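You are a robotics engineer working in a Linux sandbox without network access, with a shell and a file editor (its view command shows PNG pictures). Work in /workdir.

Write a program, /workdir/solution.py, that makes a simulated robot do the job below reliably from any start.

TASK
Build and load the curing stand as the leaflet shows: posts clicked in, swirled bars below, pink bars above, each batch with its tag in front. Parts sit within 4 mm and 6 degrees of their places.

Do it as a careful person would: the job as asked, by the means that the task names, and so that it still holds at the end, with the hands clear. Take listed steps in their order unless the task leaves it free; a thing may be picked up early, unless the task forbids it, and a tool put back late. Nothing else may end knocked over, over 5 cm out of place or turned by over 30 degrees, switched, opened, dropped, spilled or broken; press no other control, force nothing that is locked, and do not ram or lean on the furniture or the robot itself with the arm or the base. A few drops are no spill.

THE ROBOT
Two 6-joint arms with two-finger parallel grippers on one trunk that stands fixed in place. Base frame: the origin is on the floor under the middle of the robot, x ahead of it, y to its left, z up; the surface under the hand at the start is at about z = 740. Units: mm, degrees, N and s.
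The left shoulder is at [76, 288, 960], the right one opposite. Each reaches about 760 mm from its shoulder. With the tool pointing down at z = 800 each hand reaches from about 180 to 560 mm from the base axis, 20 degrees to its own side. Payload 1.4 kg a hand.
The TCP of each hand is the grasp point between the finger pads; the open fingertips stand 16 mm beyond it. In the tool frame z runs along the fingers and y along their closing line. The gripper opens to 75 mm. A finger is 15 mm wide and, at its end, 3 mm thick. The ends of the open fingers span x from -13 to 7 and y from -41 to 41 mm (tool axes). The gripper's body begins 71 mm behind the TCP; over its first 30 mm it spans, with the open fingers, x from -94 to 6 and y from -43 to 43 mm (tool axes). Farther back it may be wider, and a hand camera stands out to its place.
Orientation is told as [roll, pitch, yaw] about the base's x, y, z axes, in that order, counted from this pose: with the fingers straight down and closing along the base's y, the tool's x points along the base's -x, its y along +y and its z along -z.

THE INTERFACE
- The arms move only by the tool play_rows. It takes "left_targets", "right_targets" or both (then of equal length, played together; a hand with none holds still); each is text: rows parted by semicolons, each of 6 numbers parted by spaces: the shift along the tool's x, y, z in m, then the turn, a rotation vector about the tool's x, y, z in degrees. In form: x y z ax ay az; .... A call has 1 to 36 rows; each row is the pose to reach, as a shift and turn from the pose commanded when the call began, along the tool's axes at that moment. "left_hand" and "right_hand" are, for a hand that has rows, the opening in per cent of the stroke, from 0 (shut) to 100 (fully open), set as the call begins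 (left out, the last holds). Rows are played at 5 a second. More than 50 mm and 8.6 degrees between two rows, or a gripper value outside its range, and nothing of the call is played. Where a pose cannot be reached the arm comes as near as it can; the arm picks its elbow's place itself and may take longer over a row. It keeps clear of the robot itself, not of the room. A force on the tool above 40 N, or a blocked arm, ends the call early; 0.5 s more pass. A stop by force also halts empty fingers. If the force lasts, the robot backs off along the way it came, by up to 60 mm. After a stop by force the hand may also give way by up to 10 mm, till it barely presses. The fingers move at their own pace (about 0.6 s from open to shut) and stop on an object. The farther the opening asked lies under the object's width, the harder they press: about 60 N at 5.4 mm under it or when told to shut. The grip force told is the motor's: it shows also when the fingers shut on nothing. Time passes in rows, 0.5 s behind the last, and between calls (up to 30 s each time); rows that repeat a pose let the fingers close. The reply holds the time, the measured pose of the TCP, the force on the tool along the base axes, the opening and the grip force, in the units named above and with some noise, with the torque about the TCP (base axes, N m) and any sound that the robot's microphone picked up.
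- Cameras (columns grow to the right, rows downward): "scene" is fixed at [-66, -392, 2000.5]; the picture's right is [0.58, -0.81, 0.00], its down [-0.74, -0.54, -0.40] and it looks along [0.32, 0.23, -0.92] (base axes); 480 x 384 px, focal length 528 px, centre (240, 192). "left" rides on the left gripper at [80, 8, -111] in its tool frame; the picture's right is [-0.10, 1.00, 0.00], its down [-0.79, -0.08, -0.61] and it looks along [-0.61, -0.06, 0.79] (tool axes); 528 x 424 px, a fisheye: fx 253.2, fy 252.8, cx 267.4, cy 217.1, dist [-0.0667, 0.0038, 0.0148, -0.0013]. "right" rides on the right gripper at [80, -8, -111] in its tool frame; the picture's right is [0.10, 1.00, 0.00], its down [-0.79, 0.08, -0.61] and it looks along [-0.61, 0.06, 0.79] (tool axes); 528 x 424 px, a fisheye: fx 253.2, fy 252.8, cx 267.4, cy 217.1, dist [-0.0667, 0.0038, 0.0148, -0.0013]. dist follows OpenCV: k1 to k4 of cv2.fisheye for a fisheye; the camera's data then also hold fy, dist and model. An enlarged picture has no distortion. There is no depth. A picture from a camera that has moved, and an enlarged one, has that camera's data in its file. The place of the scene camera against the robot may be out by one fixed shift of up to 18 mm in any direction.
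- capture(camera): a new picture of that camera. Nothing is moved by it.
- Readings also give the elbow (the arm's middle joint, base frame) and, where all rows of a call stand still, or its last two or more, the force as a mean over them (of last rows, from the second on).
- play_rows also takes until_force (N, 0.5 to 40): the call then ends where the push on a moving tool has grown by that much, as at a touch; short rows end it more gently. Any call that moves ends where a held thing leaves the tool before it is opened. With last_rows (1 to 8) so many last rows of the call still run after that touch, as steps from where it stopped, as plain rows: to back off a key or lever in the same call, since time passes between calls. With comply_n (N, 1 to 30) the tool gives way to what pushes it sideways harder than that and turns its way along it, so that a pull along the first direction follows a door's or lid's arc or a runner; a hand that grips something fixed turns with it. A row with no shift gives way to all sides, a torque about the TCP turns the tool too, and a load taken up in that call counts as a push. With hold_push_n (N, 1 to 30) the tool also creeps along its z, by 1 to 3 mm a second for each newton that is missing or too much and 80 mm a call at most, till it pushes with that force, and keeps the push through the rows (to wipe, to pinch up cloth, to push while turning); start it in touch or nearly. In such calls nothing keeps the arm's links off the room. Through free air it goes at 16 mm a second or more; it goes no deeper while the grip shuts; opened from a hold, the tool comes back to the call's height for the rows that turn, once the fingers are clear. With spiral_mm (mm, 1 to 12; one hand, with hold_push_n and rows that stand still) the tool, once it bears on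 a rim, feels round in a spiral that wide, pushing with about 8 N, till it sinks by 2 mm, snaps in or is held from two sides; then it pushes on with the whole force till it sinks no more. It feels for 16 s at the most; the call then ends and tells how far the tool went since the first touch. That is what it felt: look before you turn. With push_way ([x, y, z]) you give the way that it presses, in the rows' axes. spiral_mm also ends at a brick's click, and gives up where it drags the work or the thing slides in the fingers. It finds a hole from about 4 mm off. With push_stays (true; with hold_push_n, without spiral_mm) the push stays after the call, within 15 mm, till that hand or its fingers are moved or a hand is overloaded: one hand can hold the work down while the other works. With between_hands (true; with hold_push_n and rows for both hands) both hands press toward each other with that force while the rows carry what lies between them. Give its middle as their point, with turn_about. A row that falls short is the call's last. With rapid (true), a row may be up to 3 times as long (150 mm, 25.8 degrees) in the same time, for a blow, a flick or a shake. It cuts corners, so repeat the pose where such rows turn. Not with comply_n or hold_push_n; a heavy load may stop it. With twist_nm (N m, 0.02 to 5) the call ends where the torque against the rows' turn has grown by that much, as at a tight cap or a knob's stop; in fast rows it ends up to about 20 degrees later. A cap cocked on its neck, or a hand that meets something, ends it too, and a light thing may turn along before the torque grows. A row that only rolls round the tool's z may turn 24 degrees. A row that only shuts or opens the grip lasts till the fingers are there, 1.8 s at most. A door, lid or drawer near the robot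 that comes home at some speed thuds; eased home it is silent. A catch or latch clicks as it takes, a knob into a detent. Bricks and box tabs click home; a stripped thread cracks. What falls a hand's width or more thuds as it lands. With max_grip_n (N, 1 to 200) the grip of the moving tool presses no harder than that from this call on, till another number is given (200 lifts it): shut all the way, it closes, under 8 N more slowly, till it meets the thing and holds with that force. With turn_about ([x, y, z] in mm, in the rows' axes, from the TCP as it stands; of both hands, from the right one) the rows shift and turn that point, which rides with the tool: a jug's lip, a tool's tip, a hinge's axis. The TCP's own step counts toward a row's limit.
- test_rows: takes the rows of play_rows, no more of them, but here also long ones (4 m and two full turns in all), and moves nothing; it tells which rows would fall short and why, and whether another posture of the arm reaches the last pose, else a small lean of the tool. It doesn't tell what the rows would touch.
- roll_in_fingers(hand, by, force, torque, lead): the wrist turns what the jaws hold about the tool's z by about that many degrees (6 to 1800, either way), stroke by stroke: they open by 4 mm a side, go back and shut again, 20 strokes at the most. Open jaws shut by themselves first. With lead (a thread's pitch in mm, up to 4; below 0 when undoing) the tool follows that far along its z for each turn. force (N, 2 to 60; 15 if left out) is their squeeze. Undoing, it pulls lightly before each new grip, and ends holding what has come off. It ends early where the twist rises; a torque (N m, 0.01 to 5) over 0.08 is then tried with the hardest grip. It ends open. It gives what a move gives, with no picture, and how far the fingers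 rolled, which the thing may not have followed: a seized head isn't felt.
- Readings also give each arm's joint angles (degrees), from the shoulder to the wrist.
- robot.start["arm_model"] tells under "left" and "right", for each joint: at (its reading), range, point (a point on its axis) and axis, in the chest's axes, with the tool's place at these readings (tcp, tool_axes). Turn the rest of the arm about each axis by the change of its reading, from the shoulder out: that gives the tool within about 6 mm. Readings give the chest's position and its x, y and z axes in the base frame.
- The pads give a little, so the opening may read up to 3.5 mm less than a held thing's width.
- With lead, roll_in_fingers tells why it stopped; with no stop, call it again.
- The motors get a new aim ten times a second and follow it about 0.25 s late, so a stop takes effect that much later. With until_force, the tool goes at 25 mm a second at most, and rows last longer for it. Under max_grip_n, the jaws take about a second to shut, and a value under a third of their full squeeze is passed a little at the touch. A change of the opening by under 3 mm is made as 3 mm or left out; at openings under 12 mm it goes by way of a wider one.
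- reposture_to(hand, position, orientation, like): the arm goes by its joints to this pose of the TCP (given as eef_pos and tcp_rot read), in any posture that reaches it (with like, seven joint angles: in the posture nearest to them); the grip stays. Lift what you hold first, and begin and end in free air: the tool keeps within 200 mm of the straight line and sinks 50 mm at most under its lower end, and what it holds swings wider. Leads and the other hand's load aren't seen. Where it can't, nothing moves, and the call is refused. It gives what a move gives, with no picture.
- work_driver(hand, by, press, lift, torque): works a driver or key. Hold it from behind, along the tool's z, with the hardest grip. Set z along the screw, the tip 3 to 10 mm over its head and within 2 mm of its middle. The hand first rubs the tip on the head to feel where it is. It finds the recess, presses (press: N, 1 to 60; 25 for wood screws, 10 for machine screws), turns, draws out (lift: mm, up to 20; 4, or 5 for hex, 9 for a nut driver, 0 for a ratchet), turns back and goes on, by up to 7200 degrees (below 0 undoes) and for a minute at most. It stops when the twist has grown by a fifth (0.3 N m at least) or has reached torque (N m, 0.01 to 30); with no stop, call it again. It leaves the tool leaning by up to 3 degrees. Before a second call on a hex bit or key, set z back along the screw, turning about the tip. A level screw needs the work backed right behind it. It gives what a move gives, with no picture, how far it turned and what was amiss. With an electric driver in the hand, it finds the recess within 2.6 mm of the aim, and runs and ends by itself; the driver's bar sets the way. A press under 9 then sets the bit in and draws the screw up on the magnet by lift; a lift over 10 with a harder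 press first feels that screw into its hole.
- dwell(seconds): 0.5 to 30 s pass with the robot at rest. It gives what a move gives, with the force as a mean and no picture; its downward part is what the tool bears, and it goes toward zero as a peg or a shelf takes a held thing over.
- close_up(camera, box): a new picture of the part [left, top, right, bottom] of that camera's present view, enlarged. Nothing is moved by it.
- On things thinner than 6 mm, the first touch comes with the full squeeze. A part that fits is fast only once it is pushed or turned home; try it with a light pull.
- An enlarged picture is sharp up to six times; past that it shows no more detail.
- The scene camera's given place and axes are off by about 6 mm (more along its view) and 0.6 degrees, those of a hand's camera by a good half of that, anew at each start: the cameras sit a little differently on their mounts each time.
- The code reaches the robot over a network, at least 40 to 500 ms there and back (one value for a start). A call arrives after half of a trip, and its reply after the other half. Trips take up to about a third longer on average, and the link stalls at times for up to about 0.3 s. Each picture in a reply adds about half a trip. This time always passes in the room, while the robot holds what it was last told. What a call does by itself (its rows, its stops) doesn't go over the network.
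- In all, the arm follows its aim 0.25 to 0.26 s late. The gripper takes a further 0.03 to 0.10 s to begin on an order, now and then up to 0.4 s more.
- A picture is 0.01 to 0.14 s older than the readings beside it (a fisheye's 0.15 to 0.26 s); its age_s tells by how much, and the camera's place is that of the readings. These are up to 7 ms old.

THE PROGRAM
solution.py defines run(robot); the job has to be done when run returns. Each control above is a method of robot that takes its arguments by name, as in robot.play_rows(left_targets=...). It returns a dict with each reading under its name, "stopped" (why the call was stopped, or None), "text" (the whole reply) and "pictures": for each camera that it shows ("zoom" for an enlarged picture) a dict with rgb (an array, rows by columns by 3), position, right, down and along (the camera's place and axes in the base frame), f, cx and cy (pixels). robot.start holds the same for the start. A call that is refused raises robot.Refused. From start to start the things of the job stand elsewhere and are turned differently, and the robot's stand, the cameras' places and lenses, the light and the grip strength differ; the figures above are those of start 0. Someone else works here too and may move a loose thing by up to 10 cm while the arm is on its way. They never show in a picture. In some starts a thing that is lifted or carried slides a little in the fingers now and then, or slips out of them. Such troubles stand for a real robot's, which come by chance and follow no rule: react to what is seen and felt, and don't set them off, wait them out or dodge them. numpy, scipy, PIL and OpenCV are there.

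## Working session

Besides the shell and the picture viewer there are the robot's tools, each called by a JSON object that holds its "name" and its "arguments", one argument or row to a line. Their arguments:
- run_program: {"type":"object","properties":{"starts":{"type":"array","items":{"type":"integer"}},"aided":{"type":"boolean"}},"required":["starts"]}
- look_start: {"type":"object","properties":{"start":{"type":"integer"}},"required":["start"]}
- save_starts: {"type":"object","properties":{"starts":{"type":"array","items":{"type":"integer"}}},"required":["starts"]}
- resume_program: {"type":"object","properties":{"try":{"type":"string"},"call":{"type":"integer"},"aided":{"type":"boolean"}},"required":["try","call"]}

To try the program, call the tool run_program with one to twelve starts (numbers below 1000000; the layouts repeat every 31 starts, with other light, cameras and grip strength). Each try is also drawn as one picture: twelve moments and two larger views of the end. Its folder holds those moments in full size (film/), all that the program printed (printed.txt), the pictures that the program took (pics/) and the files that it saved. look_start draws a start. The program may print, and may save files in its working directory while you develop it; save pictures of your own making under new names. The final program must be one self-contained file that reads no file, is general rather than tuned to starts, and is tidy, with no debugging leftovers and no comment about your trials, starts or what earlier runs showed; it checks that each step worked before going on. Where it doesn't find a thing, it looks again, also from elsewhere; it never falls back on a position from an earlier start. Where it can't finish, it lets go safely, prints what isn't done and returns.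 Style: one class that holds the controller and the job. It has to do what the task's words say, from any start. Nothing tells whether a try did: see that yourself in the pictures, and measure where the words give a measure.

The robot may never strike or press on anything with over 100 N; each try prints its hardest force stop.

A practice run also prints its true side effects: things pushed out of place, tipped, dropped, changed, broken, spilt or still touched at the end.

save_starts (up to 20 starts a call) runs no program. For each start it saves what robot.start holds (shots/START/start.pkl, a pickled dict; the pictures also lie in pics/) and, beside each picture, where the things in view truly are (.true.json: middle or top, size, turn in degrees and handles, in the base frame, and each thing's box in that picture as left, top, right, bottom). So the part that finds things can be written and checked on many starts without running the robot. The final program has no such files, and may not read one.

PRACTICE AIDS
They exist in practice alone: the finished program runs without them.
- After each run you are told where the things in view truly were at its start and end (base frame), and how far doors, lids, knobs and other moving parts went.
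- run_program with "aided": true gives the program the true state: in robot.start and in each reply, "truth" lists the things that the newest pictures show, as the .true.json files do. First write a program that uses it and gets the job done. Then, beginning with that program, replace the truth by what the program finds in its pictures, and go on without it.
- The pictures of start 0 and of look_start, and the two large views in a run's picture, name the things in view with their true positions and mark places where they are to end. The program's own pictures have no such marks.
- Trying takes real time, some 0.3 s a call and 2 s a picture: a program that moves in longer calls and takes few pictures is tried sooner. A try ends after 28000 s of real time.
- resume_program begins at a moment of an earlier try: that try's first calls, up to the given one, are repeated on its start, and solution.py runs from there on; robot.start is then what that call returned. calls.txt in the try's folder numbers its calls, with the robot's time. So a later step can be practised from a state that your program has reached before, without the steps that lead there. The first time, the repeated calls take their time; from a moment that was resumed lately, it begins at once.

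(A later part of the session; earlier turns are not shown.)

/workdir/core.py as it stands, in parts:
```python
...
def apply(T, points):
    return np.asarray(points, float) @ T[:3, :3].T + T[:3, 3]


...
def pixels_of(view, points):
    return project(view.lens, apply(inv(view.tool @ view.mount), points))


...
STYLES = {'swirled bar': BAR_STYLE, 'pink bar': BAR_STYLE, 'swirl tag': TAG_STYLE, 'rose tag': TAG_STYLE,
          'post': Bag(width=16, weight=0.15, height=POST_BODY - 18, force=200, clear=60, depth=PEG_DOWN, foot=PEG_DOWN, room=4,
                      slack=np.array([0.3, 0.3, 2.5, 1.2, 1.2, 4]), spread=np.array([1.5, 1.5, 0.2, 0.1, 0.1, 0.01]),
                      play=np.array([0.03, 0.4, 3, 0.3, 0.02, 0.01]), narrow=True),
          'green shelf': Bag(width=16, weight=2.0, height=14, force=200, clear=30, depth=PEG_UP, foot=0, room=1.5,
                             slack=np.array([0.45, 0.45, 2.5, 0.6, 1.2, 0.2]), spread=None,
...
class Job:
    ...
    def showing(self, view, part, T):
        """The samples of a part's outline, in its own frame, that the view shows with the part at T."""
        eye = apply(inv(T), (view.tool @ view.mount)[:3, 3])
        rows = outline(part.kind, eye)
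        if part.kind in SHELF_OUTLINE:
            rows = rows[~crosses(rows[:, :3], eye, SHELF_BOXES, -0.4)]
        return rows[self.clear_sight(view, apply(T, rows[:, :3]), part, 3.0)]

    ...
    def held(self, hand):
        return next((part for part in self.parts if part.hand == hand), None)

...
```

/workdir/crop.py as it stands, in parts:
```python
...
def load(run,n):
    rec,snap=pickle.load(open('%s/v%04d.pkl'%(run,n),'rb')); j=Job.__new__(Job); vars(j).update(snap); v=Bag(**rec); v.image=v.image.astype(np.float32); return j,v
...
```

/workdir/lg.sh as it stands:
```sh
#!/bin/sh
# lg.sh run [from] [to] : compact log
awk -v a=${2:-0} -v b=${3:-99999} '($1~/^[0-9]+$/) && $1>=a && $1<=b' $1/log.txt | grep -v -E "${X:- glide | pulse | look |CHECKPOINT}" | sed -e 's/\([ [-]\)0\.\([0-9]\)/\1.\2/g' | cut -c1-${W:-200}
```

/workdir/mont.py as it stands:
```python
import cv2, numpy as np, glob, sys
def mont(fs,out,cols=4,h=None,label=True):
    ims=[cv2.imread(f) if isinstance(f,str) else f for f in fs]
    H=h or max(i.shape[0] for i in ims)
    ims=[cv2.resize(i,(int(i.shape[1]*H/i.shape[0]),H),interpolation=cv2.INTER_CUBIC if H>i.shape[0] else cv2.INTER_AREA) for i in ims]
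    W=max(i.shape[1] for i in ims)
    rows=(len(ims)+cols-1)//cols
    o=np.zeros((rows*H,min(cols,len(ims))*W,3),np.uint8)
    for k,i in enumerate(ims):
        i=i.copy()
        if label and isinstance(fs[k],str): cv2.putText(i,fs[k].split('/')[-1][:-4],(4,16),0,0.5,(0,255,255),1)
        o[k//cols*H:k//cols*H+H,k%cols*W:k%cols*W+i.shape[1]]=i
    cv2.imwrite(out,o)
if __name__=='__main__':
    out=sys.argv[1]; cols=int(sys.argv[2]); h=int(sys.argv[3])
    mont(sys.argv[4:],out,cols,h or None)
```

{"name": "run_program", "arguments": {
  "starts": [31,32,33,34,37,38]
}}

```text
start 31: the program ran to its end; ended at 86 s after 35 calls; force stops 0; side effects: none; picture: runs/031_start31/film.png
truly, at the start (base frame, mm): bottom slatted shelf middle [408.0, -118.0, 748.0], turned -92.0 degrees; green-ended shelf middle [243.0, -127.0, 748.0], turned -93.0 degrees; swirled soap bar middle [209.0, 144.0, 770.0], turned -111.0 degrees; swirled soap bar middle [273.0, 133.0, 770.0], turned -90.0 degrees; swirled soap bar middle [337.0, 144.0, 770.0], turned -81.0 degrees; swirled soap bar middle [403.0, 133.0, 770.0], turned -92.0 degrees; swirled soap bar middle [458.0, 150.0, 770.0], turned -94.0 degrees; swirled soap bar middle [528.0, 144.0, 770.0], turned -86.0 degrees; batch tag middle [538.0, 32.0, 764.0], turned -94.0 degrees; rose clay soap bar middle [210.0, -376.0, 770.0], turned -106.0 degrees; rose clay soap bar middle [267.0, -377.0, 770.0], turned -90.0 degrees; rose clay soap bar middle [330.0, -396.0, 770.0], turned -94.0 degrees; rose clay soap bar middle [389.0, -393.0, 770.0], turned -95.0 degrees; rose clay soap bar middle [450.0, -371.0, 770.0], turned -70.0 degrees; rose clay soap bar middle [523.0, -404.0, 770.0], turned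 -102.0 degrees; batch tag middle [520.0, -238.0, 764.0], turned -94.0 degrees
truly, at the end (base frame, mm): bottom slatted shelf middle [408.0, -118.0, 748.0], turned -92.0 degrees; green-ended shelf middle [243.0, -127.0, 748.0], turned -93.0 degrees; swirled soap bar middle [209.0, 144.0, 770.0], turned -111.0 degrees; swirled soap bar middle [273.0, 133.0, 770.0], turned -90.0 degrees; swirled soap bar middle [337.0, 144.0, 770.0], turned -81.0 degrees; swirled soap bar middle [403.0, 133.0, 770.0], turned -92.0 degrees; swirled soap bar middle [458.0, 150.0, 770.0], turned -94.0 degrees; swirled soap bar middle [528.0, 144.0, 770.0], turned -86.0 degrees; batch tag middle [538.0, 32.0, 764.0], turned -94.0 degrees; rose clay soap bar middle [210.0, -376.0, 770.0], turned -106.0 degrees; rose clay soap bar middle [267.0, -377.0, 770.0], turned -90.0 degrees; rose clay soap bar middle [330.0, -396.0, 770.0], turned -94.0 degrees; rose clay soap bar middle [389.0, -393.0, 770.0], turned -95.0 degrees; rose clay soap bar middle [450.0, -371.0, 770.0], turned -70.0 degrees; rose clay soap bar middle [523.0, -404.0, 770.0], turned -102.0 degrees; batch tag middle [520.0, -238.0, 764.0], turned -94.0 degrees
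core.Trouble: a pink bar was not found

start 32: the program ran to its end; ended at 1031 s after 873 calls; force stops 0; side effects: cr post0 is still touched; picture: runs/031_start32/film.png
truly, at the start (base frame, mm): bottom slatted shelf middle [462.0, 35.0, 748.0], turned -91.0 degrees; green-ended shelf middle [298.0, 43.0, 748.0], turned -89.0 degrees; swirled soap bar middle [253.0, 281.0, 770.0], turned -87.0 degrees; swirled soap bar middle [304.0, 302.0, 770.0], turned -85.0 degrees; swirled soap bar middle [357.0, 305.0, 770.0], turned -94.0 degrees; swirled soap bar middle [441.0, 302.0, 770.0], turned -87.0 degrees; swirled soap bar middle [513.0, 286.0, 770.0], turned -93.0 degrees; swirled soap bar middle [576.0, 265.0, 770.0], turned -69.0 degrees; batch tag middle [580.0, 167.0, 764.0], turned -89.0 degrees; rose clay soap bar middle [253.0, -215.0, 770.0], turned -79.0 degrees; rose clay soap bar middle [320.0, -257.0, 770.0], turned -110.0 degrees; rose clay soap bar middle [379.0, -215.0, 770.0], turned -92.0 degrees; rose clay soap bar middle [435.0, -237.0, 770.0], turned -80.0 degrees; rose clay soap bar middle [511.0, -218.0, 770.0], turned -85.0 degrees; rose clay soap bar middle [585.0, -241.0, 770.0], turned -98.0 degrees; batch tag middle [585.0, -103.0, 764.0], turned -89.0 degrees
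truly, at the end (base frame, mm): bottom slatted shelf middle [462.0, 35.0, 748.0], turned -91.0 degrees; green-ended shelf middle [298.0, 43.0, 748.0], turned -89.0 degrees; swirled soap bar middle [471.0, -83.0, 778.0], turned -1.0 degrees; swirled soap bar middle [470.0, -36.0, 778.0], turned -1.0 degrees; swirled soap bar middle [472.0, 10.0, 778.0], turned -1.0 degrees; swirled soap bar middle [470.0, 60.0, 778.0], turned -2.0 degrees; swirled soap bar middle [471.0, 108.0, 778.0], turned -1.0 degrees; swirled soap bar middle [474.0, 154.0, 778.0], turned -1.0 degrees; batch tag middle [405.0, 36.0, 763.0], turned -90.0 degrees; rose clay soap bar middle [253.0, -215.0, 770.0], turned -79.0 degrees; rose clay soap bar middle [320.0, -257.0, 770.0], turned -110.0 degrees; rose clay soap bar middle [379.0, -215.0, 770.0], turned -92.0 degrees; rose clay soap bar middle [435.0, -237.0, 770.0], turned -80.0 degrees; rose clay soap bar middle [511.0, -218.0, 770.0], turned -85.0 degrees; rose clay soap bar middle [585.0, -241.0, 770.0], turned -98.0 degrees; batch tag middle [397.0, -328.0, 758.0], turned -2.0 degrees
core.Trouble: the post does not go in

start 33: the program ran to its end; ended at 1409 s after 1044 calls; force stops 0; side effects: cr post1 is still touched; picture: runs/031_start33/film.png
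truly, at the start (base frame, mm): bottom slatted shelf middle [415.0, -20.0, 748.0], turned -90.0 degrees; green-ended shelf middle [267.0, -7.0, 748.0], turned -90.0 degrees; swirled soap bar middle [199.0, 224.0, 770.0], turned -78.0 degrees; swirled soap bar middle [279.0, 245.0, 770.0], turned -85.0 degrees; swirled soap bar middle [339.0, 235.0, 770.0], turned -92.0 degrees; swirled soap bar middle [395.0, 262.0, 770.0], turned -81.0 degrees; swirled soap bar middle [450.0, 240.0, 770.0], turned -95.0 degrees; swirled soap bar middle [562.0, 241.0, 770.0], turned -77.0 degrees; batch tag middle [525.0, 100.0, 764.0], turned -87.0 degrees; rose clay soap bar middle [200.0, -275.0, 770.0], turned -95.0 degrees; rose clay soap bar middle [278.0, -255.0, 770.0], turned -85.0 degrees; rose clay soap bar middle [338.0, -300.0, 770.0], turned -92.0 degrees; rose clay soap bar middle [397.0, -304.0, 770.0], turned -86.0 degrees; rose clay soap bar middle [450.0, -297.0, 770.0], turned -87.0 degrees; rose clay soap bar middle [519.0, -273.0, 770.0], turned -93.0 degrees; batch tag middle [537.0, -170.0, 764.0], turned -87.0 degrees
truly, at the end (base frame, mm): bottom slatted shelf middle [407.0, -12.0, 748.0], turned -88.0 degrees; green-ended shelf middle [267.0, -7.0, 748.0], turned -90.0 degrees; swirled soap bar middle [420.0, -132.0, 778.0], turned 2.0 degrees; swirled soap bar middle [421.0, -83.0, 778.0], turned 2.0 degrees; swirled soap bar middle [417.0, -37.0, 778.0], turned 2.0 degrees; swirled soap bar middle [414.0, 14.0, 778.0], turned 2.0 degrees; swirled soap bar middle [414.0, 61.0, 778.0], turned -178.0 degrees; swirled soap bar middle [412.0, 108.0, 778.0], turned 2.0 degrees; batch tag middle [349.0, -14.0, 763.0], turned -88.0 degrees; rose clay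 soap bar middle [200.0, -275.0, 770.0], turned -95.0 degrees; rose clay soap bar middle [278.0, -255.0, 770.0], turned -85.0 degrees; rose clay soap bar middle [338.0, -300.0, 770.0], turned -92.0 degrees; rose clay soap bar middle [397.0, -304.0, 770.0], turned -86.0 degrees; rose clay soap bar middle [450.0, -297.0, 770.0], turned -87.0 degrees; rose clay soap bar middle [519.0, -273.0, 770.0], turned -93.0 degrees; batch tag middle [272.0, -384.0, 758.0], turned -180.0 degrees
core.Trouble: the bottom shelf is not where it was

start 34: the program ran to its end; ended at 884 s after 602 calls; force stops 1, the hardest at 42 N; side effects: cr rose tag is still touched; cr rose3 is still touched; picture: runs/031_start34/film.png
truly, at the start (base frame, mm): bottom slatted shelf middle [472.0, -28.0, 748.0], turned -88.0 degrees; green-ended shelf middle [302.0, -31.0, 748.0], turned -93.0 degrees; swirled soap bar middle [266.0, 224.0, 770.0], turned -100.0 degrees; swirled soap bar middle [328.0, 269.0, 770.0], turned -96.0 degrees; swirled soap bar middle [382.0, 224.0, 770.0], turned -97.0 degrees; swirled soap bar middle [438.0, 210.0, 770.0], turned -95.0 degrees; swirled soap bar middle [510.0, 244.0, 770.0], turned -95.0 degrees; swirled soap bar middle [581.0, 239.0, 770.0], turned -73.0 degrees; batch tag middle [601.0, 110.0, 764.0], turned -90.0 degrees; rose clay soap bar middle [263.0, -299.0, 770.0], turned -95.0 degrees; rose clay soap bar middle [330.0, -301.0, 770.0], turned -87.0 degrees; rose clay soap bar middle [385.0, -318.0, 770.0], turned -91.0 degrees; rose clay soap bar middle [430.0, -266.0, 770.0], turned -89.0 degrees; rose clay soap bar middle [481.0, -301.0, 770.0], turned -94.0 degrees; rose clay soap bar middle [553.0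, -279.0, 770.0], turned -106.0 degrees; batch tag middle [603.0, -160.0, 764.0], turned -90.0 degrees
truly, at the end (base frame, mm): bottom slatted shelf middle [471.0, -23.0, 748.0], turned -87.0 degrees; green-ended shelf middle [302.0, -31.0, 748.0], turned -93.0 degrees; swirled soap bar middle [483.0, -144.0, 778.0], turned -177.0 degrees; swirled soap bar middle [483.0, -94.0, 782.0], turned 3.0 degrees; swirled soap bar middle [481.0, -47.0, 778.0], turned 3.0 degrees; swirled soap bar middle [478.0, 3.0, 778.0], turned -177.0 degrees; swirled soap bar middle [474.0, 50.0, 778.0], turned -177.0 degrees; swirled soap bar middle [474.0, 98.0, 778.0], turned 3.0 degrees; batch tag middle [414.0, -25.0, 763.0], turned -86.0 degrees; rose clay soap bar middle [263.0, -299.0, 770.0], turned -95.0 degrees; rose clay soap bar middle [330.0, -301.0, 770.0], turned -87.0 degrees; rose clay soap bar middle [385.0, -318.0, 770.0], turned -91.0 degrees; rose clay soap bar middle [432.0, -267.0, 770.0], turned -87.0 degrees; rose clay soap bar middle [481.0, -301.0, 770.0], turned -94.0 degrees; rose clay soap bar middle [553.0, -279.0, 770.0], turned -106.0 degrees; batch tag middle [480.0, -411.0, 796.0], turned 3.0 degrees
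 row 6 (right hand): the force on the tool passed its limit at 42 N (the readings are from after the stop); the commanded pose is now the measured one

start 37: the program ran to its end; ended at 1128 s after 840 calls; force stops 0; side effects: cr post0 is still touched; picture: runs/031_start37/film.png
truly, at the start (base frame, mm): bottom slatted shelf middle [444.0, 89.0, 748.0], turned -86.0 degrees; green-ended shelf middle [252.0, 69.0, 748.0], turned -95.0 degrees; swirled soap bar middle [214.0, 338.0, 770.0], turned -87.0 degrees; swirled soap bar middle [275.0, 323.0, 770.0], turned -74.0 degrees; swirled soap bar middle [334.0, 329.0, 770.0], turned -85.0 degrees; swirled soap bar middle [392.0, 320.0, 770.0], turned -89.0 degrees; swirled soap bar middle [456.0, 353.0, 770.0], turned -102.0 degrees; swirled soap bar middle [566.0, 311.0, 770.0], turned -98.0 degrees; batch tag middle [562.0, 180.0, 764.0], turned -89.0 degrees; rose clay soap bar middle [193.0, -220.0, 770.0], turned -76.0 degrees; rose clay soap bar middle [258.0, -175.0, 770.0], turned -93.0 degrees; rose clay soap bar middle [336.0, -174.0, 770.0], turned -85.0 degrees; rose clay soap bar middle [393.0, -205.0, 770.0], turned -91.0 degrees; rose clay soap bar middle [453.0, -186.0, 770.0], turned -107.0 degrees; rose clay soap bar middle [526.0, -187.0, 770.0], turned -87.0 degrees; batch tag middle [568.0, -90.0, 764.0], turned -89.0 degrees
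truly, at the end (base frame, mm): bottom slatted shelf middle [444.0, 89.0, 748.0], turned -86.0 degrees; green-ended shelf middle [252.0, 69.0, 748.0], turned -95.0 degrees; swirled soap bar middle [459.0, -30.0, 778.0], turned -177.0 degrees; swirled soap bar middle [457.0, 18.0, 778.0], turned 4.0 degrees; swirled soap bar middle [452.0, 67.0, 778.0], turned 4.0 degrees; swirled soap bar middle [452.0, 113.0, 778.0], turned 4.0 degrees; swirled soap bar middle [448.0, 160.0, 778.0], turned -176.0 degrees; swirled soap bar middle [443.0, 210.0, 778.0], turned -176.0 degrees; batch tag middle [387.0, 86.0, 763.0], turned -86.0 degrees; rose clay soap bar middle [193.0, -220.0, 770.0], turned -76.0 degrees; rose clay soap bar middle [258.0, -175.0, 770.0], turned -93.0 degrees; rose clay soap bar middle [336.0, -174.0, 770.0], turned -85.0 degrees; rose clay soap bar middle [393.0, -205.0, 770.0], turned -91.0 degrees; rose clay soap bar middle [453.0, -186.0, 770.0], turned -107.0 degrees; rose clay soap bar middle [526.0, -187.0, 770.0], turned -87.0 degrees; batch tag middle [522.0, -260.0, 741.0], turned 3.0 degrees
core.Trouble: the post does not go in

start 38: the program ran to its end; ended at 2324 s after 1315 calls; force stops 0; side effects: none; picture: runs/031_start38/film.png
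truly, at the start (base frame, mm): bottom slatted shelf middle [413.0, -81.0, 748.0], turned -94.0 degrees; green-ended shelf middle [240.0, -80.0, 748.0], turned -88.0 degrees; swirled soap bar middle [211.0, 163.0, 770.0], turned -90.0 degrees; swirled soap bar middle [262.0, 151.0, 770.0], turned -94.0 degrees; swirled soap bar middle [343.0, 186.0, 770.0], turned -91.0 degrees; swirled soap bar middle [391.0, 204.0, 770.0], turned -94.0 degrees; swirled soap bar middle [446.0, 172.0, 770.0], turned -79.0 degrees; swirled soap bar middle [526.0, 193.0, 770.0], turned -77.0 degrees; batch tag middle [547.0, 79.0, 764.0], turned -94.0 degrees; rose clay soap bar middle [209.0, -362.0, 770.0], turned -104.0 degrees; rose clay soap bar middle [267.0, -352.0, 770.0], turned -95.0 degrees; rose clay soap bar middle [314.0, -323.0, 770.0], turned -90.0 degrees; rose clay soap bar middle [370.0, -334.0, 770.0], turned -88.0 degrees; rose clay soap bar middle [447.0, -346.0, 770.0], turned -92.0 degrees; rose clay soap bar middle [519.0, -315.0, 770.0], turned -112.0 degrees; batch tag middle [529.0, -190.0, 764.0], turned -94.0 degrees
truly, at the end (base frame, mm): bottom slatted shelf middle [411.0, -81.0, 748.0], turned -94.0 degrees; green-ended shelf middle [411.0, -80.0, 851.0], turned -94.0 degrees; swirled soap bar middle [411.0, -201.0, 778.0], turned 176.0 degrees; swirled soap bar middle [416.0, -153.0, 778.0], turned 176.0 degrees; swirled soap bar middle [418.0, -106.0, 778.0], turned -4.0 degrees; swirled soap bar middle [421.0, -57.0, 778.0], turned -4.0 degrees; swirled soap bar middle [423.0, -9.0, 778.0], turned -5.0 degrees; swirled soap bar middle [428.0, 37.0, 778.0], turned -4.0 degrees; batch tag middle [355.0, -77.0, 763.0], turned -94.0 degrees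; rose clay soap bar middle [426.0, 39.0, 880.0], turned -4.0 degrees; rose clay soap bar middle [423.0, -10.0, 880.0], turned 177.0 degrees; rose clay soap bar middle [421.0, -57.0, 880.0], turned -3.0 degrees; rose clay soap bar middle [416.0, -106.0, 880.0], turned -4.0 degrees; rose clay soap bar middle [414.0, -153.0, 880.0], turned -4.0 degrees; rose clay soap bar middle [411.0, -201.0, 880.0], turned 176.0 degrees; batch tag middle [354.0, -77.0, 865.0], turned -94.0 degrees
```

```bash
cd /workdir && cat st.py | head -50; K=. python3 st.py runs/031_start38 | cut -c1-220
```

```text
"""one line per transfer; -k regex filters on the part"""
import sys,re,os
K=os.environ.get('K','.')
for run in sys.argv[1:]:
    print(run); cur=None
    def out():
        if cur and (re.search(K,cur['what']) or cur['x']): print(' %s %s t%d L%d p%d | in %s | dn %s%s | res %s %s'%(cur['n'],cur['what'],cur['t1']-cur['t0'],cur['looks'],cur['p'],' '.join(cur['in']),' '.join(cur['down']),cur['press'],cur['res'],' '.join(cur['x'])))
    for l in open(run+'/log.txt'):
        w=l.split()
        if len(w)<3 or not w[0].isdigit(): continue
        v=[[float(x) for x in m.split()] for m in re.findall(r'\[([-\d. ]+)\]',l)]
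        if w[2]=='plan':
            out(); i=w.index('turn'); cur=dict(n=w[0],what='%s%s%s t%.0f'%(w[3][:4]+(w[4][0] if not w[4].isdigit() else ''),w[i-2],w[i-1][0].upper(),float(w[i+4])),t0=int(w[1]),t1=0,looks=0,p=0,res='',x=[],down=[],press=''); cur['in']=[]
        if not cur:
            if w[2]=='TROUBLE': print(' ',l.strip())
            continue
        cur['t1']=int(w[1])
        if w[2]=='look': cur['looks']+=1
        if w[2]=='pulse': cur['p']+=1
        if w[2]=='in': cur['in'].append('%.1f,%.1f,%.0f'%tuple(v[1][:3]))
        if w[2]=='down': cur['down'].append('%.0f'%v[0][2])
        if w[2]=='press' and w[-1]=='True': cur['press']+=' snap%s'%w[3]
        if w[2]=='result': cur['res']='%.0f,%.0f,%.0f %s'%(*v[0][:3],w[-1])
        if w[2] in('STOP','SHORT','TROUBLE') and 'snap' not in l: cur['x'].append(' '.join(w[2:11]) if w[2]!='SHORT' else w[2])
    out()
runs/031_start38
 23 swirb7R t10 t13 L1 p0 | in  | dn  | res  
 26 swirb7R t10 t43 L4 p3 | in -0.6,0.2,-4 | dn -1 | res -0,1,-0 0.98 
 45 swirb12R t10 t56 L5 p10 | in -0.4,-0.6,-3 | dn 0 | res 1,1,-0 0.92 
 72 swirb10L t28 t73 L8 p10 | in -0.4,1.1,-0 -0.9,1.0,-5 | dn -1 | res 0,0,-0 0.92 
 107 swirb8L t20 t81 L11 p14 | in -1.2,-0.0,-1 -1.7,1.3,-2 -0.7,1.2,-5 | dn -0 | res -1,0,-1 0.87 
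 150 swirb9L t10 t48 L5 p7 | in -1.3,1.0,-4 | dn -1 | res -2,1,-0 0.88 
 173 swirb11L t10 t48 L5 p7 | in -1.2,0.2,-3 | dn -0 | res -1,-1,-0 0.95 
 196 swirt19L t40 t113 L7 p42 | in -0.2,0.5,-4 | dn -0 | res 0,1,0 1.00 
 263 roset20R t20 t49 L6 p4 | in 1.6,-0.5,1 | dn  | res 3,-1,1 0.84 
 282 post6L t29 t83 L7 p12 | in 0.5,0.1,-3 | dn 0 snap21 | res  
 324 post3R t15 t156 L10 p48 | in -0.9,-0.1,-0 0.3,-0.3,-2 0.5,-0.3,-3 | dn 6 -5 snap21 | res  
 415 post5R t29 t769 L62 p316 | in -0.3,-0.6,-4 -1.6,-1.4,-1 0.1,-0.3,-0 0.2,0.2,-0 -2.1,-2.1,1 0.4,-0.3,-1 -0.1,0.5,0 -0.1,-0.6,-0 -0.5,0.9,-0 -0.2,0.4,0 0.1,-1.1,-0 0.9,1.5,-1 0.9,1.2,-2 0.8,1.1,-4 | dn 0 -1 snap21 | r
 928 post4R t22 t227 L18 p63 | in -0.3,0.1,-1 -0.2,0.1,-1 -0.1,0.1,-0 0.4,0.2,-4 4.8,0.7,1 0.3,-0.1,-0 2.5,0.3,-8 | dn 6 5 -2 snap21 | res  
 1072 grees1R t0 t55 L6 p13 | in 0.2,0.5,-6 | dn 0 | res -0,-0,0 0.97 
 1102 pinkb13R t28 t11 L1 p0 | in  | dn  | res  
 1104 pinkb13R t28 t43 L5 p5 | in -1.7,-0.7,-8 | dn 0 | res -1,-0,-0 0.84 
 1125 pinkb15R t10 t57 L5 p8 | in -1.2,-0.2,-4 | dn -0 | res -1,-1,-0 0.90 
 1151 pinkb14R t10 t51 L5 p8 | in -0.7,-0.1,-3 | dn 1 | res -0,0,-0 0.96 
 1175 pinkb17R t10 t48 L4 p6 | in -1.0,0.1,-3 | dn -0 | res -2,-1,-0 0.96 
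 1197 pinkb18R t10 t47 L5 p5 | in -1.8,-0.2,-4 | dn 0 | res -1,-0,-0 0.93 
 1218 pinkb16R t10 t41 L4 p3 | in -0.9,-0.4,-4 | dn -0 | res 0,-1,-0 0.85 
 1236 roset20R t20 t143 L7 p51 | in 0.9,0.1,-6 | dn 1 | res 0,-1,0 0.80 
```

View /workdir/runs/031_start38/film.png

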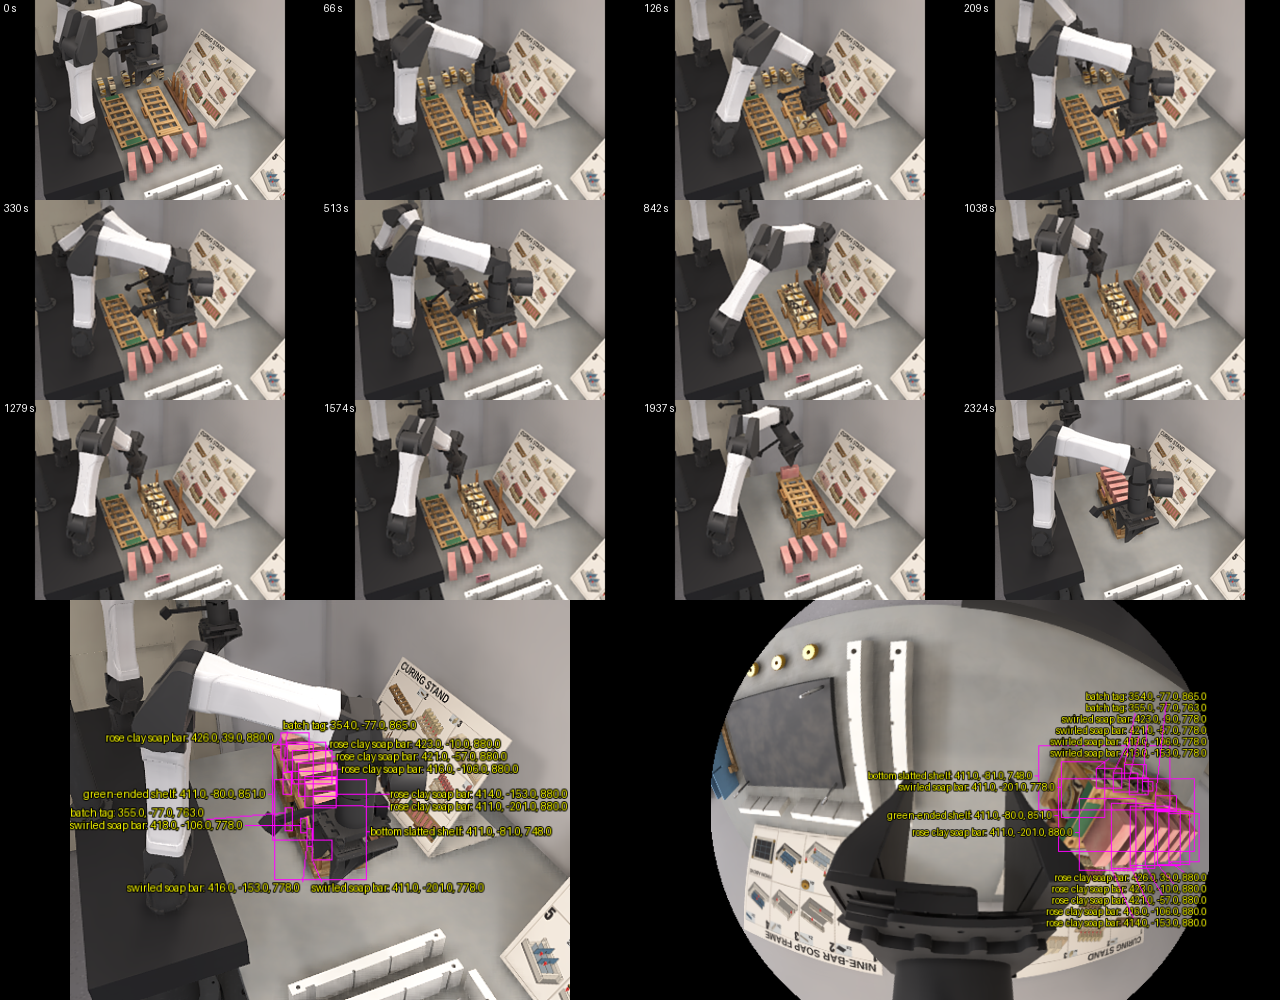

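```bash
cd /workdir
cp core.py core_run031.py; K='post|tag|[rl]t[0-9]' python3 st.py runs/031_start3[2347] | cut -c1-330
```

```text
runs/031_start32
 244 swirt19L t20 t152 L22 p87 | in -0.6,0.2,-0 0.0,0.7,-2 0.2,-0.3,1 -0.5,0.8,-4 | dn 0 | res 0,-0,0 0.98 
 526 post6L t22 t16 L1 p0 | in  | dn  | res  
 530 post6L t22 t315 L51 p181 | in -0.1,-0.3,-0 -0.3,1.1,-0 -0.3,-0.1,0 -0.0,0.6,0 -0.3,-0.2,-0 0.1,-0.9,-0 -0.2,0.4,0 -0.5,-0.6,-0 0.6,0.5,0 -0.7,0.2,0 0.2,-0.3,-0 0.1,0.9,0 -0.7,-0.2,-0 0.6,-0.2,-0 | dn  | res  TROUBLE the post does not go in
runs/031_start33
 430 swirt19L t20 t42 L5 p10 | in 0.0,0.3,-1 -1.5,0.7,-3 | dn -1 | res -1,1,-0 0.98 
 487 post6L t22 t139 L20 p52 | in 0.8,-0.2,-2 1.4,-0.3,3 1.1,-0.4,-0 0.6,-0.1,0 1.4,-0.2,-2 1.9,-0.5,-7 | dn -2 snap17 | res  
 612 post3R t15 t184 L15 p73 | in -1.1,-0.0,-3 -0.9,-0.3,-3 -1.1,-0.1,-4 | dn 6 5 6 5 4 -6 snap21 | res  
 759 post5L t29 t330 L25 p181 | in -3.7,1.9,-3 -3.0,1.8,3 -7.3,3.7,-1 -9.0,4.5,-0 4.6,-3.0,5 0.7,0.6,-1 1.9,-0.7,-2 2.7,-1.5,-6 | dn -0 0 | res  SHORT SHORT SHORT SHORT SHORT SHORT STOP stopped in row 4 (left hand): the arm TROUBLE the bottom shelf is not where it was
runs/031_start34
 186 swirb10L t28 t31 L4 p1 | in  | dn  | res  STOP stopped in row 5 (left hand): the held TROUBLE the swirled bar slipped out
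 373 swirt19L t25 t5 L1 p0 | in  | dn  | res  
 375 swirt19L t20 t99 L12 p48 | in -0.8,0.5,1 -0.9,0.8,-4 | dn -0 | res 0,0,0 1.00 
 462 roset20R t20 t194 L29 p83 | in 3.3,0.1,4 5.7,-1.8,5 8.4,-1.7,7 9.4,-0.4,27 15.2,-2.6,39 | dn  | res  STOP stopped in row 6 (right hand): the force TROUBLE the right hand was stopped: stopped in row
runs/031_start37
 236 swirt19L t20 t51 L5 p15 | in -0.2,0.4,-4 | dn -1 | res 1,1,0 1.00 
 272 roset20R t20 t256 L24 p150 | in 9.4,2.9,5 5.2,0.6,6 9.1,1.2,6 11.0,1.2,7 4.9,0.8,7 5.5,1.2,7 | dn  | res -0,-1,6 1.00 TROUBLE the rose tag sits badly
 462 post6L t22 t415 L52 p211 | in -0.4,0.2,0 -0.0,0.2,0 -0.4,0.0,-0 -0.3,0.0,0 -0.5,0.1,-0 0.2,0.2,-0 -0.3,0.4,0 -0.7,-1.4,0 0.5,0.5,-0 -0.6,-0.1,0 -0.2,-0.7,-0 -0.1,0.8,0 -1.2,-0.4,-0 0.5,-0.5,-0 | dn  | res  TROUBLE the post does not go in
```

```bash
cd /workdir && X=' glide | pulse | look |CHECKPOINT| trim ' W=170 sh lg.sh runs/031_start32 530 600; ls runs/031_start32/z*.png | tr '\n' ' ' | sed 's/runs.031_start32.//g' | cut -c1-900
```

```text
530 716 follow post 6 [-.17 -.75 -.01 -.03 .02 .00] .84
530 716 plan post 6 left turn -21.64 -13.09 tilt 22.00 lean 0 at [.00 .00 68.0] open 32 spare 8
532 719 follow post 6 [-.04 -.09 -.01 -.03 .02 .00] .87
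540 730 at grasp [-.50 .89 -1.39 .02 .11 .08]
541 732 closed 14.60 55.10
544 739 grip post [.52 -.22 -4.5 .12 -.03 .02] .94
545 739 close [.02 .15 .15 .04 -.01 .01] .91 [-1.28 .54 -.02] .78 [.12 .01 -.12]
545 739 miss [.12 1.64 -8.5 -.17 .56 .44]
554 749 grip post [-.05 -.35 -.31 -.13 .03 -.01] .85
555 749 close [.01 .14 .23 -.03 .01 -.00] .87 [-.18 .06 .00] .99 [-.28 -.07 .15]
555 749 miss [-.81 -1.97 1.91 .03 -.08 -.11]
557 750 grip post [.18 -.23 -1.98 -.02 .00 -.00] .83
558 750 close [.03 .36 .61 .10 -.03 .01] .71 [-.17 .14 -.00] .99 [-.07 -.05 .08]
558 750 miss [-1.21 -.45 3.0 .33 -.13 -.34]
571 765 grip post [-.24 -.28 1.42 -.09 .02 -.01] .91
572 765 close [.06 .20 -.11 -.01 .00 -.00] .95 [-.19 .11 .00] 1.00 [.02 .01 .02]
572 765 miss [1.02 -.04 -3.1 .35 .17 -.11]
575 768 grip post [-.06 -.23 .04 -.01 .00 -.00] .88
576 768 close [.06 .22 -.07 -.01 .01 -.00] .96 [-.18 .10 .00] 1.00 [.10 .03 -.03]
576 768 miss [-.14 .31 -1.85 .46 .16 -.25]
578 771 grip post [-.08 -.29 .11 -.03 .01 -.00] .86
579 771 close [.05 .25 .07 .02 -.01 .00] .95 [-.15 .13 -.00] .94 [.02 -.20 -1.18]
579 771 in [-.24 -.28 -1.43 -.44 .07 .32] seen [-.05 -.26 -.05 -.38 .04 .29] [-3.7 .30 3.1]
581 773 grip post [-.04 -.25 -.14 -.03 .01 -.00] .81
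582 773 close [.05 .22 .02 -.02 .01 -.00] .92 [-.19 .10 .00] 1.00 [-.01 -.01 .20]
582 773 miss [-.20 .35 1.91 .41 -.30 -.26]
592 784 grip post [-.05 -.19 .05 .02 -.01 .00] .85
593 784 close [.04 .15 -.02 -.02 .01 -.00] .91 [-.18 .09 .00] 1.00 [.07 .03 -.16]
593 784 miss [.19 .60 -.65 .41 -.09 .20]
595 786 grip post [-.05 -.15 .11 .03 -.01 .00] .85
596 786 close [.05 .17 -.09 -.02 .01 -.00] .92 [-.19 .10 .00] 1.00 [.05 .05 -.03]
596 786 miss [.10 .57 -.78 .41 -.07 .19]
599 789 grip post [-.02 -.12 -.10 .06 -.02 .01] .85
600 789 close [.01 .08 .01 -.05 .01 -.01] .93 [-.17 .06 .00] 1.00 [-.09 -.13 -.01]
600 789 miss [-.33 -.84 -.85 .05 .01 .15]
z0255.png z0266.png z0272.png z0275.png z0278.png z0281.png z0291.png z0295.png z0302.png z0306.png z0310.png z0313.png z0316.png z0325.png z0330.png z0334.png z0337.png z0340.png z0350.png z0354.png z0362.png z0366.png z0377.png z0392.png z0395.png z0545.png z0555.png z0558.png z0572.png z0576.png z0579.png z0582.png z0593.png z0596.png z0600.png z0616.png z0630.png z0636.png z0639.png z0644.png z0647.png z0650.png z0660.png z0663.png z0666.png z0673.png z0676.png z0688.png z0691.png z0695.png z0698.png z0701.png z0711.png z0725.png z0731.png z0735.png z0740.png z0746.png z0749.png z0753.png z0756.png z0759.png z0768.png z0772.png z0775.png z0778.png z0781.png z0786.png z0789.png z0792.png z0801.png z0804.png z0807.png z0813.png z0816.png z0819.png z0822.png z0825.png z0828.png z0834.png z0837.png z0840.png z0843.png z0853.png z0856.png z0859.png z0866.png z0869.png z0872.png 
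```

```bash
cd /workdir && cat > zc.py <<'E'
"""zc.py HALF SCALE run:n,n ... -> v/m.jpg : crops of zoom pictures round the held part's foot, with overlay dots"""
import sys,pickle; sys.path.insert(0,'/workdir')
import numpy as np,cv2,core
from core import *
half,sc=int(sys.argv[1]),float(sys.argv[2]); tiles=[]
for a in sys.argv[3:]:
    run,ns=a.split(':')
    for n in ns.split(','):
        rec,snap=pickle.load(open('runs/%s/v%04d.pkl'%(run,int(n)),'rb')); v=Bag(**rec); v.image=v.image.astype(np.float32)
        j=Job.__new__(Job); vars(j).update(snap); part=j.held(v.hand); T=rec['partT']
        base=j.bottom if part.kind!='rose tag' else j.green
        u=pixels_of(v,apply(T,(0,0,-STYLES[part.kind].foot+3))); x0,y0=(u-half).astype(int)
        im=cv2.warpAffine(rec['image'][:,:,::-1].copy(),np.float32([[sc,0,-x0*sc+(sc-1)/2],[0,sc,-y0*sc+(sc-1)/2]]),(int(2*half*sc),)*2,flags=cv2.INTER_CUBIC)
        raw=im.copy()
        for p,X,c in ((part,T,(255,255,0)),(base,rec['under'],(0,255,0))):
            rows=j.showing(v,p,X)
            for q in pixels_of(v,apply(X,rows[:,:3])):
                x,y=((q-(x0,y0)+.5)*sc).astype(int)
                if 0<x<len(im)-1 and 0<y<len(im)-1: im[y-1:y+1,x-1:x+1]=c
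        cv2.putText(im,n,(4,16),0,.5,(0,255,255),1); tiles.append(im)
c=max(1,1500//len(tiles[0])); c=min(c,len(tiles))
while len(tiles)%c: tiles.append(0*tiles[0])
cv2.imwrite('v/m.jpg',np.vstack([np.hstack(tiles[i:i+c]) for i in range(0,len(tiles),c)]),[1,92])
E
grep -E '^[0-9]+ [0-9]+ in ' runs/031_start32/log.txt | awk '$1>530{printf $1","}'; python3 zc.py 60 3 031_start32:579,647,663,698,735,756,778,804
```

```text
579,636,647,663,698,746,756,778,789,804,816,825,840,872,
```

View /workdir/v/m.jpg

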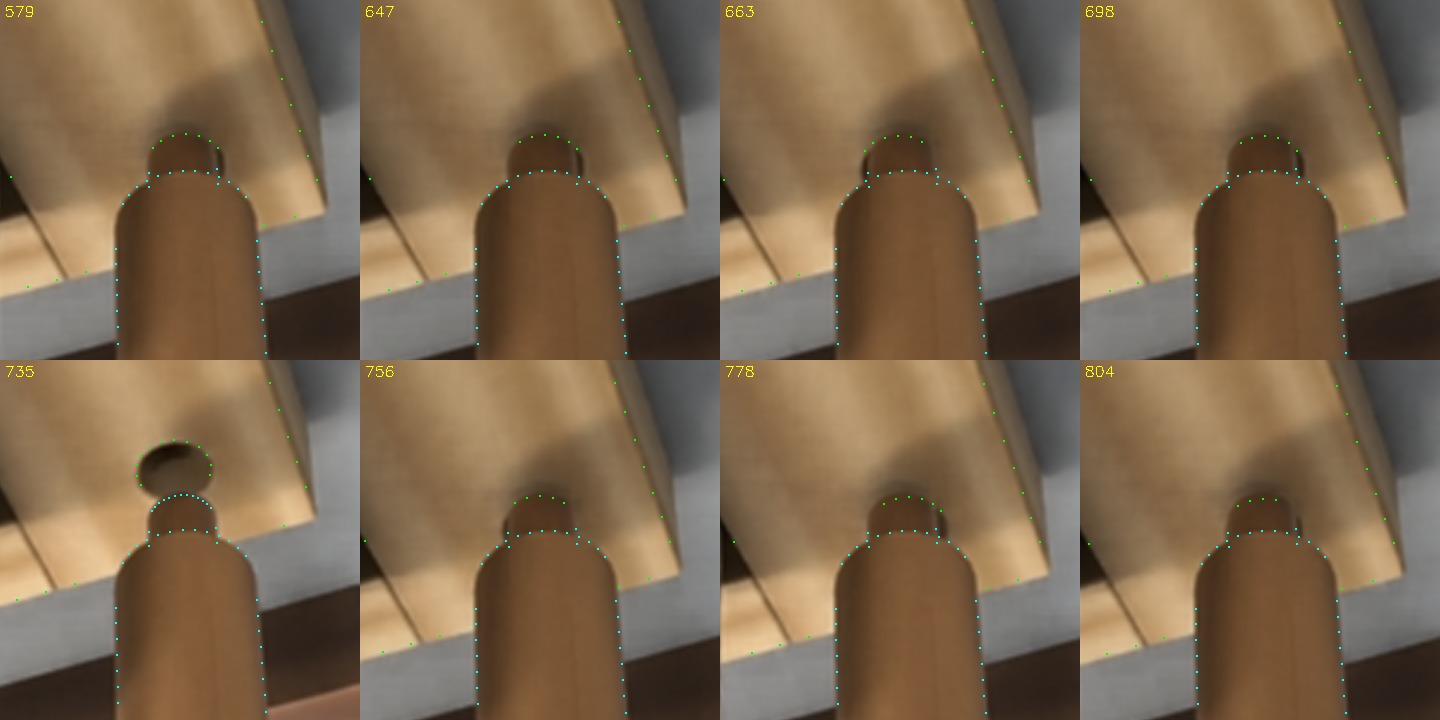

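```bash
cd /workdir && X=' glide | pulse |CHECKPOINT' W=190 sh lg.sh runs/031_start37 270 322; echo; X=' glide | pulse |CHECKPOINT| trim | miss ' W=150 sh lg.sh runs/031_start34 460 520
```

```text
272 457 look left [368.2 84.0 810.5] jump [-.13 .06 -.63 -.03 .05 .02] b0.84 g1.00
272 457 result swirl tag [.74 .79 .46 .11 .36 -.57] 1.00
272 457 plan rose tag 20 right turn 0 0 tilt 20.00 lean 6 at [.00 .00 13.0] open 63 spare 8
276 471 look right [547.7 -93.2 819.7] jump [1.27 .99 6.1 .55 -.73 .23] b1.00 r1.00
276 471 follow rose tag 20 [-.06 .04 .09 .01 .50 .37] .94
278 475 trim right 1.6z* 2.0y* .4z [.00 -.27 -1.33 .07 -.14 .08] st [.09 .03 -.05 .06 -.05 -.07]
279 476 trim right .2y [-.00 .25 -.43 -.08 .23 .01] st [.09 .03 -.05 .06 -.05 -.07]
279 476 at grasp [.02 .25 -.36 -.08 .23 .01]
280 479 closed 50.80 12.50
284 491 look right [517.3 -285.7 783.6] jump [4.5 1.13 .81 -.07 -.60 -.01] p0.73
284 491 grip rose tag [.23 -.99 -.34 -4.5 -1.14 -.05] .97
284 491 miss [-1.26 3.1 -6.0 4.2 1.84 -.13]
287 495 trim right 8.4r* 5.2r* 2.0r* .6y [-.28 1.95 .39 -.14 -.10 .16] st [.19 -.11 -.10 -.09 -.09 .04]
288 495 look right [516.5 -283.2 778.9] jump [2.18 -.34 .56 -.11 -.45 .17] p0.73
288 495 grip rose tag [.01 -.05 .18 -.24 -.03 -.01] .99
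288 495 miss [-1.66 -1.36 -1.28 .48 .57 -.30]
299 509 look right [522.2 -281.7 778.8] jump [1.27 -.20 .97 -.02 -.01 .09] p0.80
299 509 grip rose tag [.06 -.05 .01 -.25 -.07 -.05] 1.00
299 509 in [9.4 2.87 4.7 -.79 -.85 .49] seen [9.4 2.87 4.7 -.79 -.85 .49] [-2.90 .00 1.10]
301 511 look right [523.5 -281.7 780.7] jump [.93 -.08 -.12 -.11 -.19 .06] p0.81
301 511 grip rose tag [-.03 -.00 .08 -.01 -.08 .02] .99
301 511 miss [-7.8 -2.79 -3.4 .88 .73 -.49]
302 513 trim right 2.6x* .6p [-.84 .18 1.58 -.11 .38 .08] st [.15 .27 -.20 -.09 -.14 .02]
303 513 look right [514.5 -284.8 779.8] jump [.67 -.11 .57 .03 -.03 .06] p0.74
303 513 grip rose tag [-.05 .06 -.10 .30 .07 -.00] 1.00
303 513 miss [1.47 -.17 -2.04 -.21 -.42 -.14]
314 527 look right [518.8 -284.2 780.0] jump [.54 -.16 .35 .04 -.00 .04] p0.75
314 527 grip rose tag [-.07 .02 -.06 .10 -.05 .00] 1.00
314 527 in [5.2 .63 6.0 .41 1.27 .19] seen [5.2 .63 6.0 .41 1.27 .19] [-2.90 -.80 1.80]
316 530 look right [519.4 -284.2 781.7] jump [.40 -.02 -.16 -.06 -.13 .03] p0.74
316 530 grip rose tag [.04 -.06 .07 -.26 -.13 -.02] 1.00
316 530 miss [-2.02 -.67 -4.1 -.11 -1.30 -.21]
317 531 trim right 2.2p* 1.0p [4.1 .66 2.25 .12 .58 .18] st [.15 .32 -.30 -.19 -.14 .02]
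318 531 look right [519.1 -284.2 780.3] jump [.36 -.03 .32 -.01 .01 .03] p0.75
318 531 grip rose tag [.01 .02 .00 .10 -.09 -.03] 1.00
318 531 miss [-2.88 -.77 -2.62 -.21 -.49 -.19]

462 690 look left [402.4 -27.8 811.8] jump [.34 1.27 -.85 .02 .06 .14] b0.90 g1.00
462 690 result swirl tag [.32 .30 .23 -.19 .14 .51] 1.00
462 690 plan rose tag 20 right turn 0 0 tilt 20.00 lean 6 at [.00 .00 13.0] open 66 spare .50
465 704 look right [589.0 -162.7 814.0] jump [.32 -1.85 2.33 -.04 -.05 .04] b1.00 r0.99
465 704 follow rose tag 20 [-.59 -.23 .11 .02 .64 -.03] .95
474 717 at grasp [.41 -.07 1.28 .03 -.14 -.03]
475 720 closed 50.40 12.00
479 732 look right [466.8 -402.8 781.8] jump [2.64 .90 -2.29 -.32 -.62 -.05] p0.82
479 732 grip rose tag [.20 -.01 -1.94 .05 -.61 .04] .26
479 732 grip rose tag [-.31 7.2 -1.12 23.3 .55 .45] .44
481 733 look right [464.9 -398.3 779.8] jump [.74 -.29 .38 -.17 -.29 .04] p0.84
481 733 grip rose tag [.05 -.00 -1.97 .04 -.16 .01] .29
481 733 grip rose tag [-.45 7.5 -1.25 23.6 1.23 .04] .52
492 746 look right [468.5 -399.0 779.8] jump [.49 -.31 .69 -.15 -.19 .03] p0.84
492 746 grip rose tag [-.06 .01 -1.94 .03 .03 -.00] .26
492 746 grip rose tag [.36 2.95 12.4 3.9 -.54 -.06] .38
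492 746 in [3.3 .06 3.7 .11 1.57 .03] seen [3.3 .06 3.7 .11 1.57 .03] [-5.7 .90 .70]
494 749 look right [470.7 -400.0 782.6] jump [.68 -.21 .38 -.10 -.25 .06] p0.83
494 749 grip rose tag [-.01 .01 -1.97 .04 -.13 .01] .27
494 749 grip rose tag [-.74 7.3 -.19 26.4 1.18 -.47] .52
497 752 look right [469.0 -399.9 781.3] jump [.21 -.14 .80 -.02 -.09 .03] p0.83
497 752 grip rose tag [.09 .00 -1.87 .04 -.27 .01] .24
497 752 grip rose tag [-.29 3.2 13.0 4.0 .22 .04] .41
508 765 look right [470.7 -400.9 781.4] jump [.29 -.06 .56 -.04 -.08 .03] p0.82
508 765 grip rose tag [-.08 .01 -1.85 .02 .21 -.01] .24
508 765 grip rose tag [.28 3.2 13.7 4.3 -.66 -.02] .41
508 765 in [5.7 -1.77 5.2 .18 1.00 -.02] seen [5.7 -1.77 5.2 .18 1.00 -.02] [-3.3 1.50 .50]
510 768 look right [471.6 -401.1 783.1] jump [.44 -.15 .27 -.06 -.16 .07] p0.83
510 768 grip rose tag [-.02 .01 -1.82 .03 -.03 .00] .24
510 768 grip rose tag [.17 3.2 13.6 4.2 -.53 -.01] .41
513 771 look right [469.6 -401.4 782.3] jump [.28 .07 .57 .02 -.05 .02] p0.82
513 771 grip rose tag [-.04 -.01 -1.82 .02 .25 -.01] .23
513 771 grip rose tag [-.30 3.2 13.1 4.1 .13 .05] .41
```

```bash
cd /workdir && python3 mont.py v/m.jpg 3 420 runs/031_start37/o0284.jpg runs/031_start37/o0299.jpg runs/031_start37/o0314.jpg runs/031_start34/o0465.jpg runs/031_start34/o0479.jpg runs/031_start34/o0492.jpg;  X='CHECKPOINT| trim | miss |grip' W=190 sh lg.sh runs/031_start37 289 299; X='CHECKPOINT|pulse' W=190 sh lg.sh runs/031_start34 466 478
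```

```text
289 497   pulse [.00 .26 .00 .00 .00 .00] [.10 .20 -.40 .00 .00 .00]
290 498   pulse [.00 .26 .00 .00 .00 .00] [.00 .30 -.30 .20 .00 -.10]
291 500   pulse [.00 .26 .00 .00 .00 .00] [.10 .00 .00 .00 .00 .00]
292 501   pulse [.00 .26 .00 .00 .00 .00] [.00 .00 -.20 .10 .00 .00]
293 502   pulse [.00 .26 .00 .00 .00 .00] [.10 .20 -.40 .10 .00 .00]
294 504   pulse [.00 .26 .00 .00 .00 .00] [.00 .10 -.10 .20 .00 -.10]
295 505   pulse [.00 .26 .00 .00 .00 .00] [.00 .20 -.30 .10 .00 .00]
296 506   pulse [.00 .26 .00 .00 .00 .00] [.00 .10 -.20 .20 .00 .00]
297 508   pulse [.00 .26 .00 .00 .00 .00] [-.10 .10 -.20 .20 .00 .00]
298 509   pulse [.00 .26 .00 .00 .00 .00] [.10 .20 -.40 .20 .00 .00]
299 509 look right [522.2 -281.7 778.8] jump [1.27 -.20 .97 -.02 -.01 .09] p0.80
299 509 in [9.4 2.87 4.7 -.79 -.85 .49] seen [9.4 2.87 4.7 -.79 -.85 .49] [-2.90 .00 1.10]
469 710 trim right 1.5y* 2.6y* 1.6y* 1.4y .8x [1.23 .41 2.30 .50 -.17 -.16] st [.31 .25 -.03 .43 .01 .16]
470 712 glide right [-3.7 -.58 -1.88 -.61 .68 .14] q [12.8 66.1 48.4 44.5 2.75 -14.0] [-.09 .00 -.24 -.63 .35 -.19] [1.00 1.00 1.00 -1.00 -1.00 1.00]
474 717 trim right 3.7x* 5.2x* 2.4y* 1.0x .7z [.42 -.08 1.32 .03 -.14 -.03] st [.20 .35 -.33 .45 .05 .14]
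474 717 at grasp [.41 -.07 1.28 .03 -.14 -.03]
475 720 closed 50.40 12.00
476 722 glide right [2.66 .98 .80 -.09 -.75 .04] q [12.8 64.7 46.1 48.2 2.75 -14.0] [-.09 .07 -.14 .80 .25 -.09] [1.00 -1.00 -1.00 1.00 1.00 .00]
478 732 glide right [-2.27 -4.3 -1.99 -.16 -.25 -.17] q [-15.9 46.4 84.2 54.7 19.9 109.5] [.55 .28 -1.05 .89 .16 -.32] [-1.00 1.00 1.00 -1.00 1.00 1.00]
```

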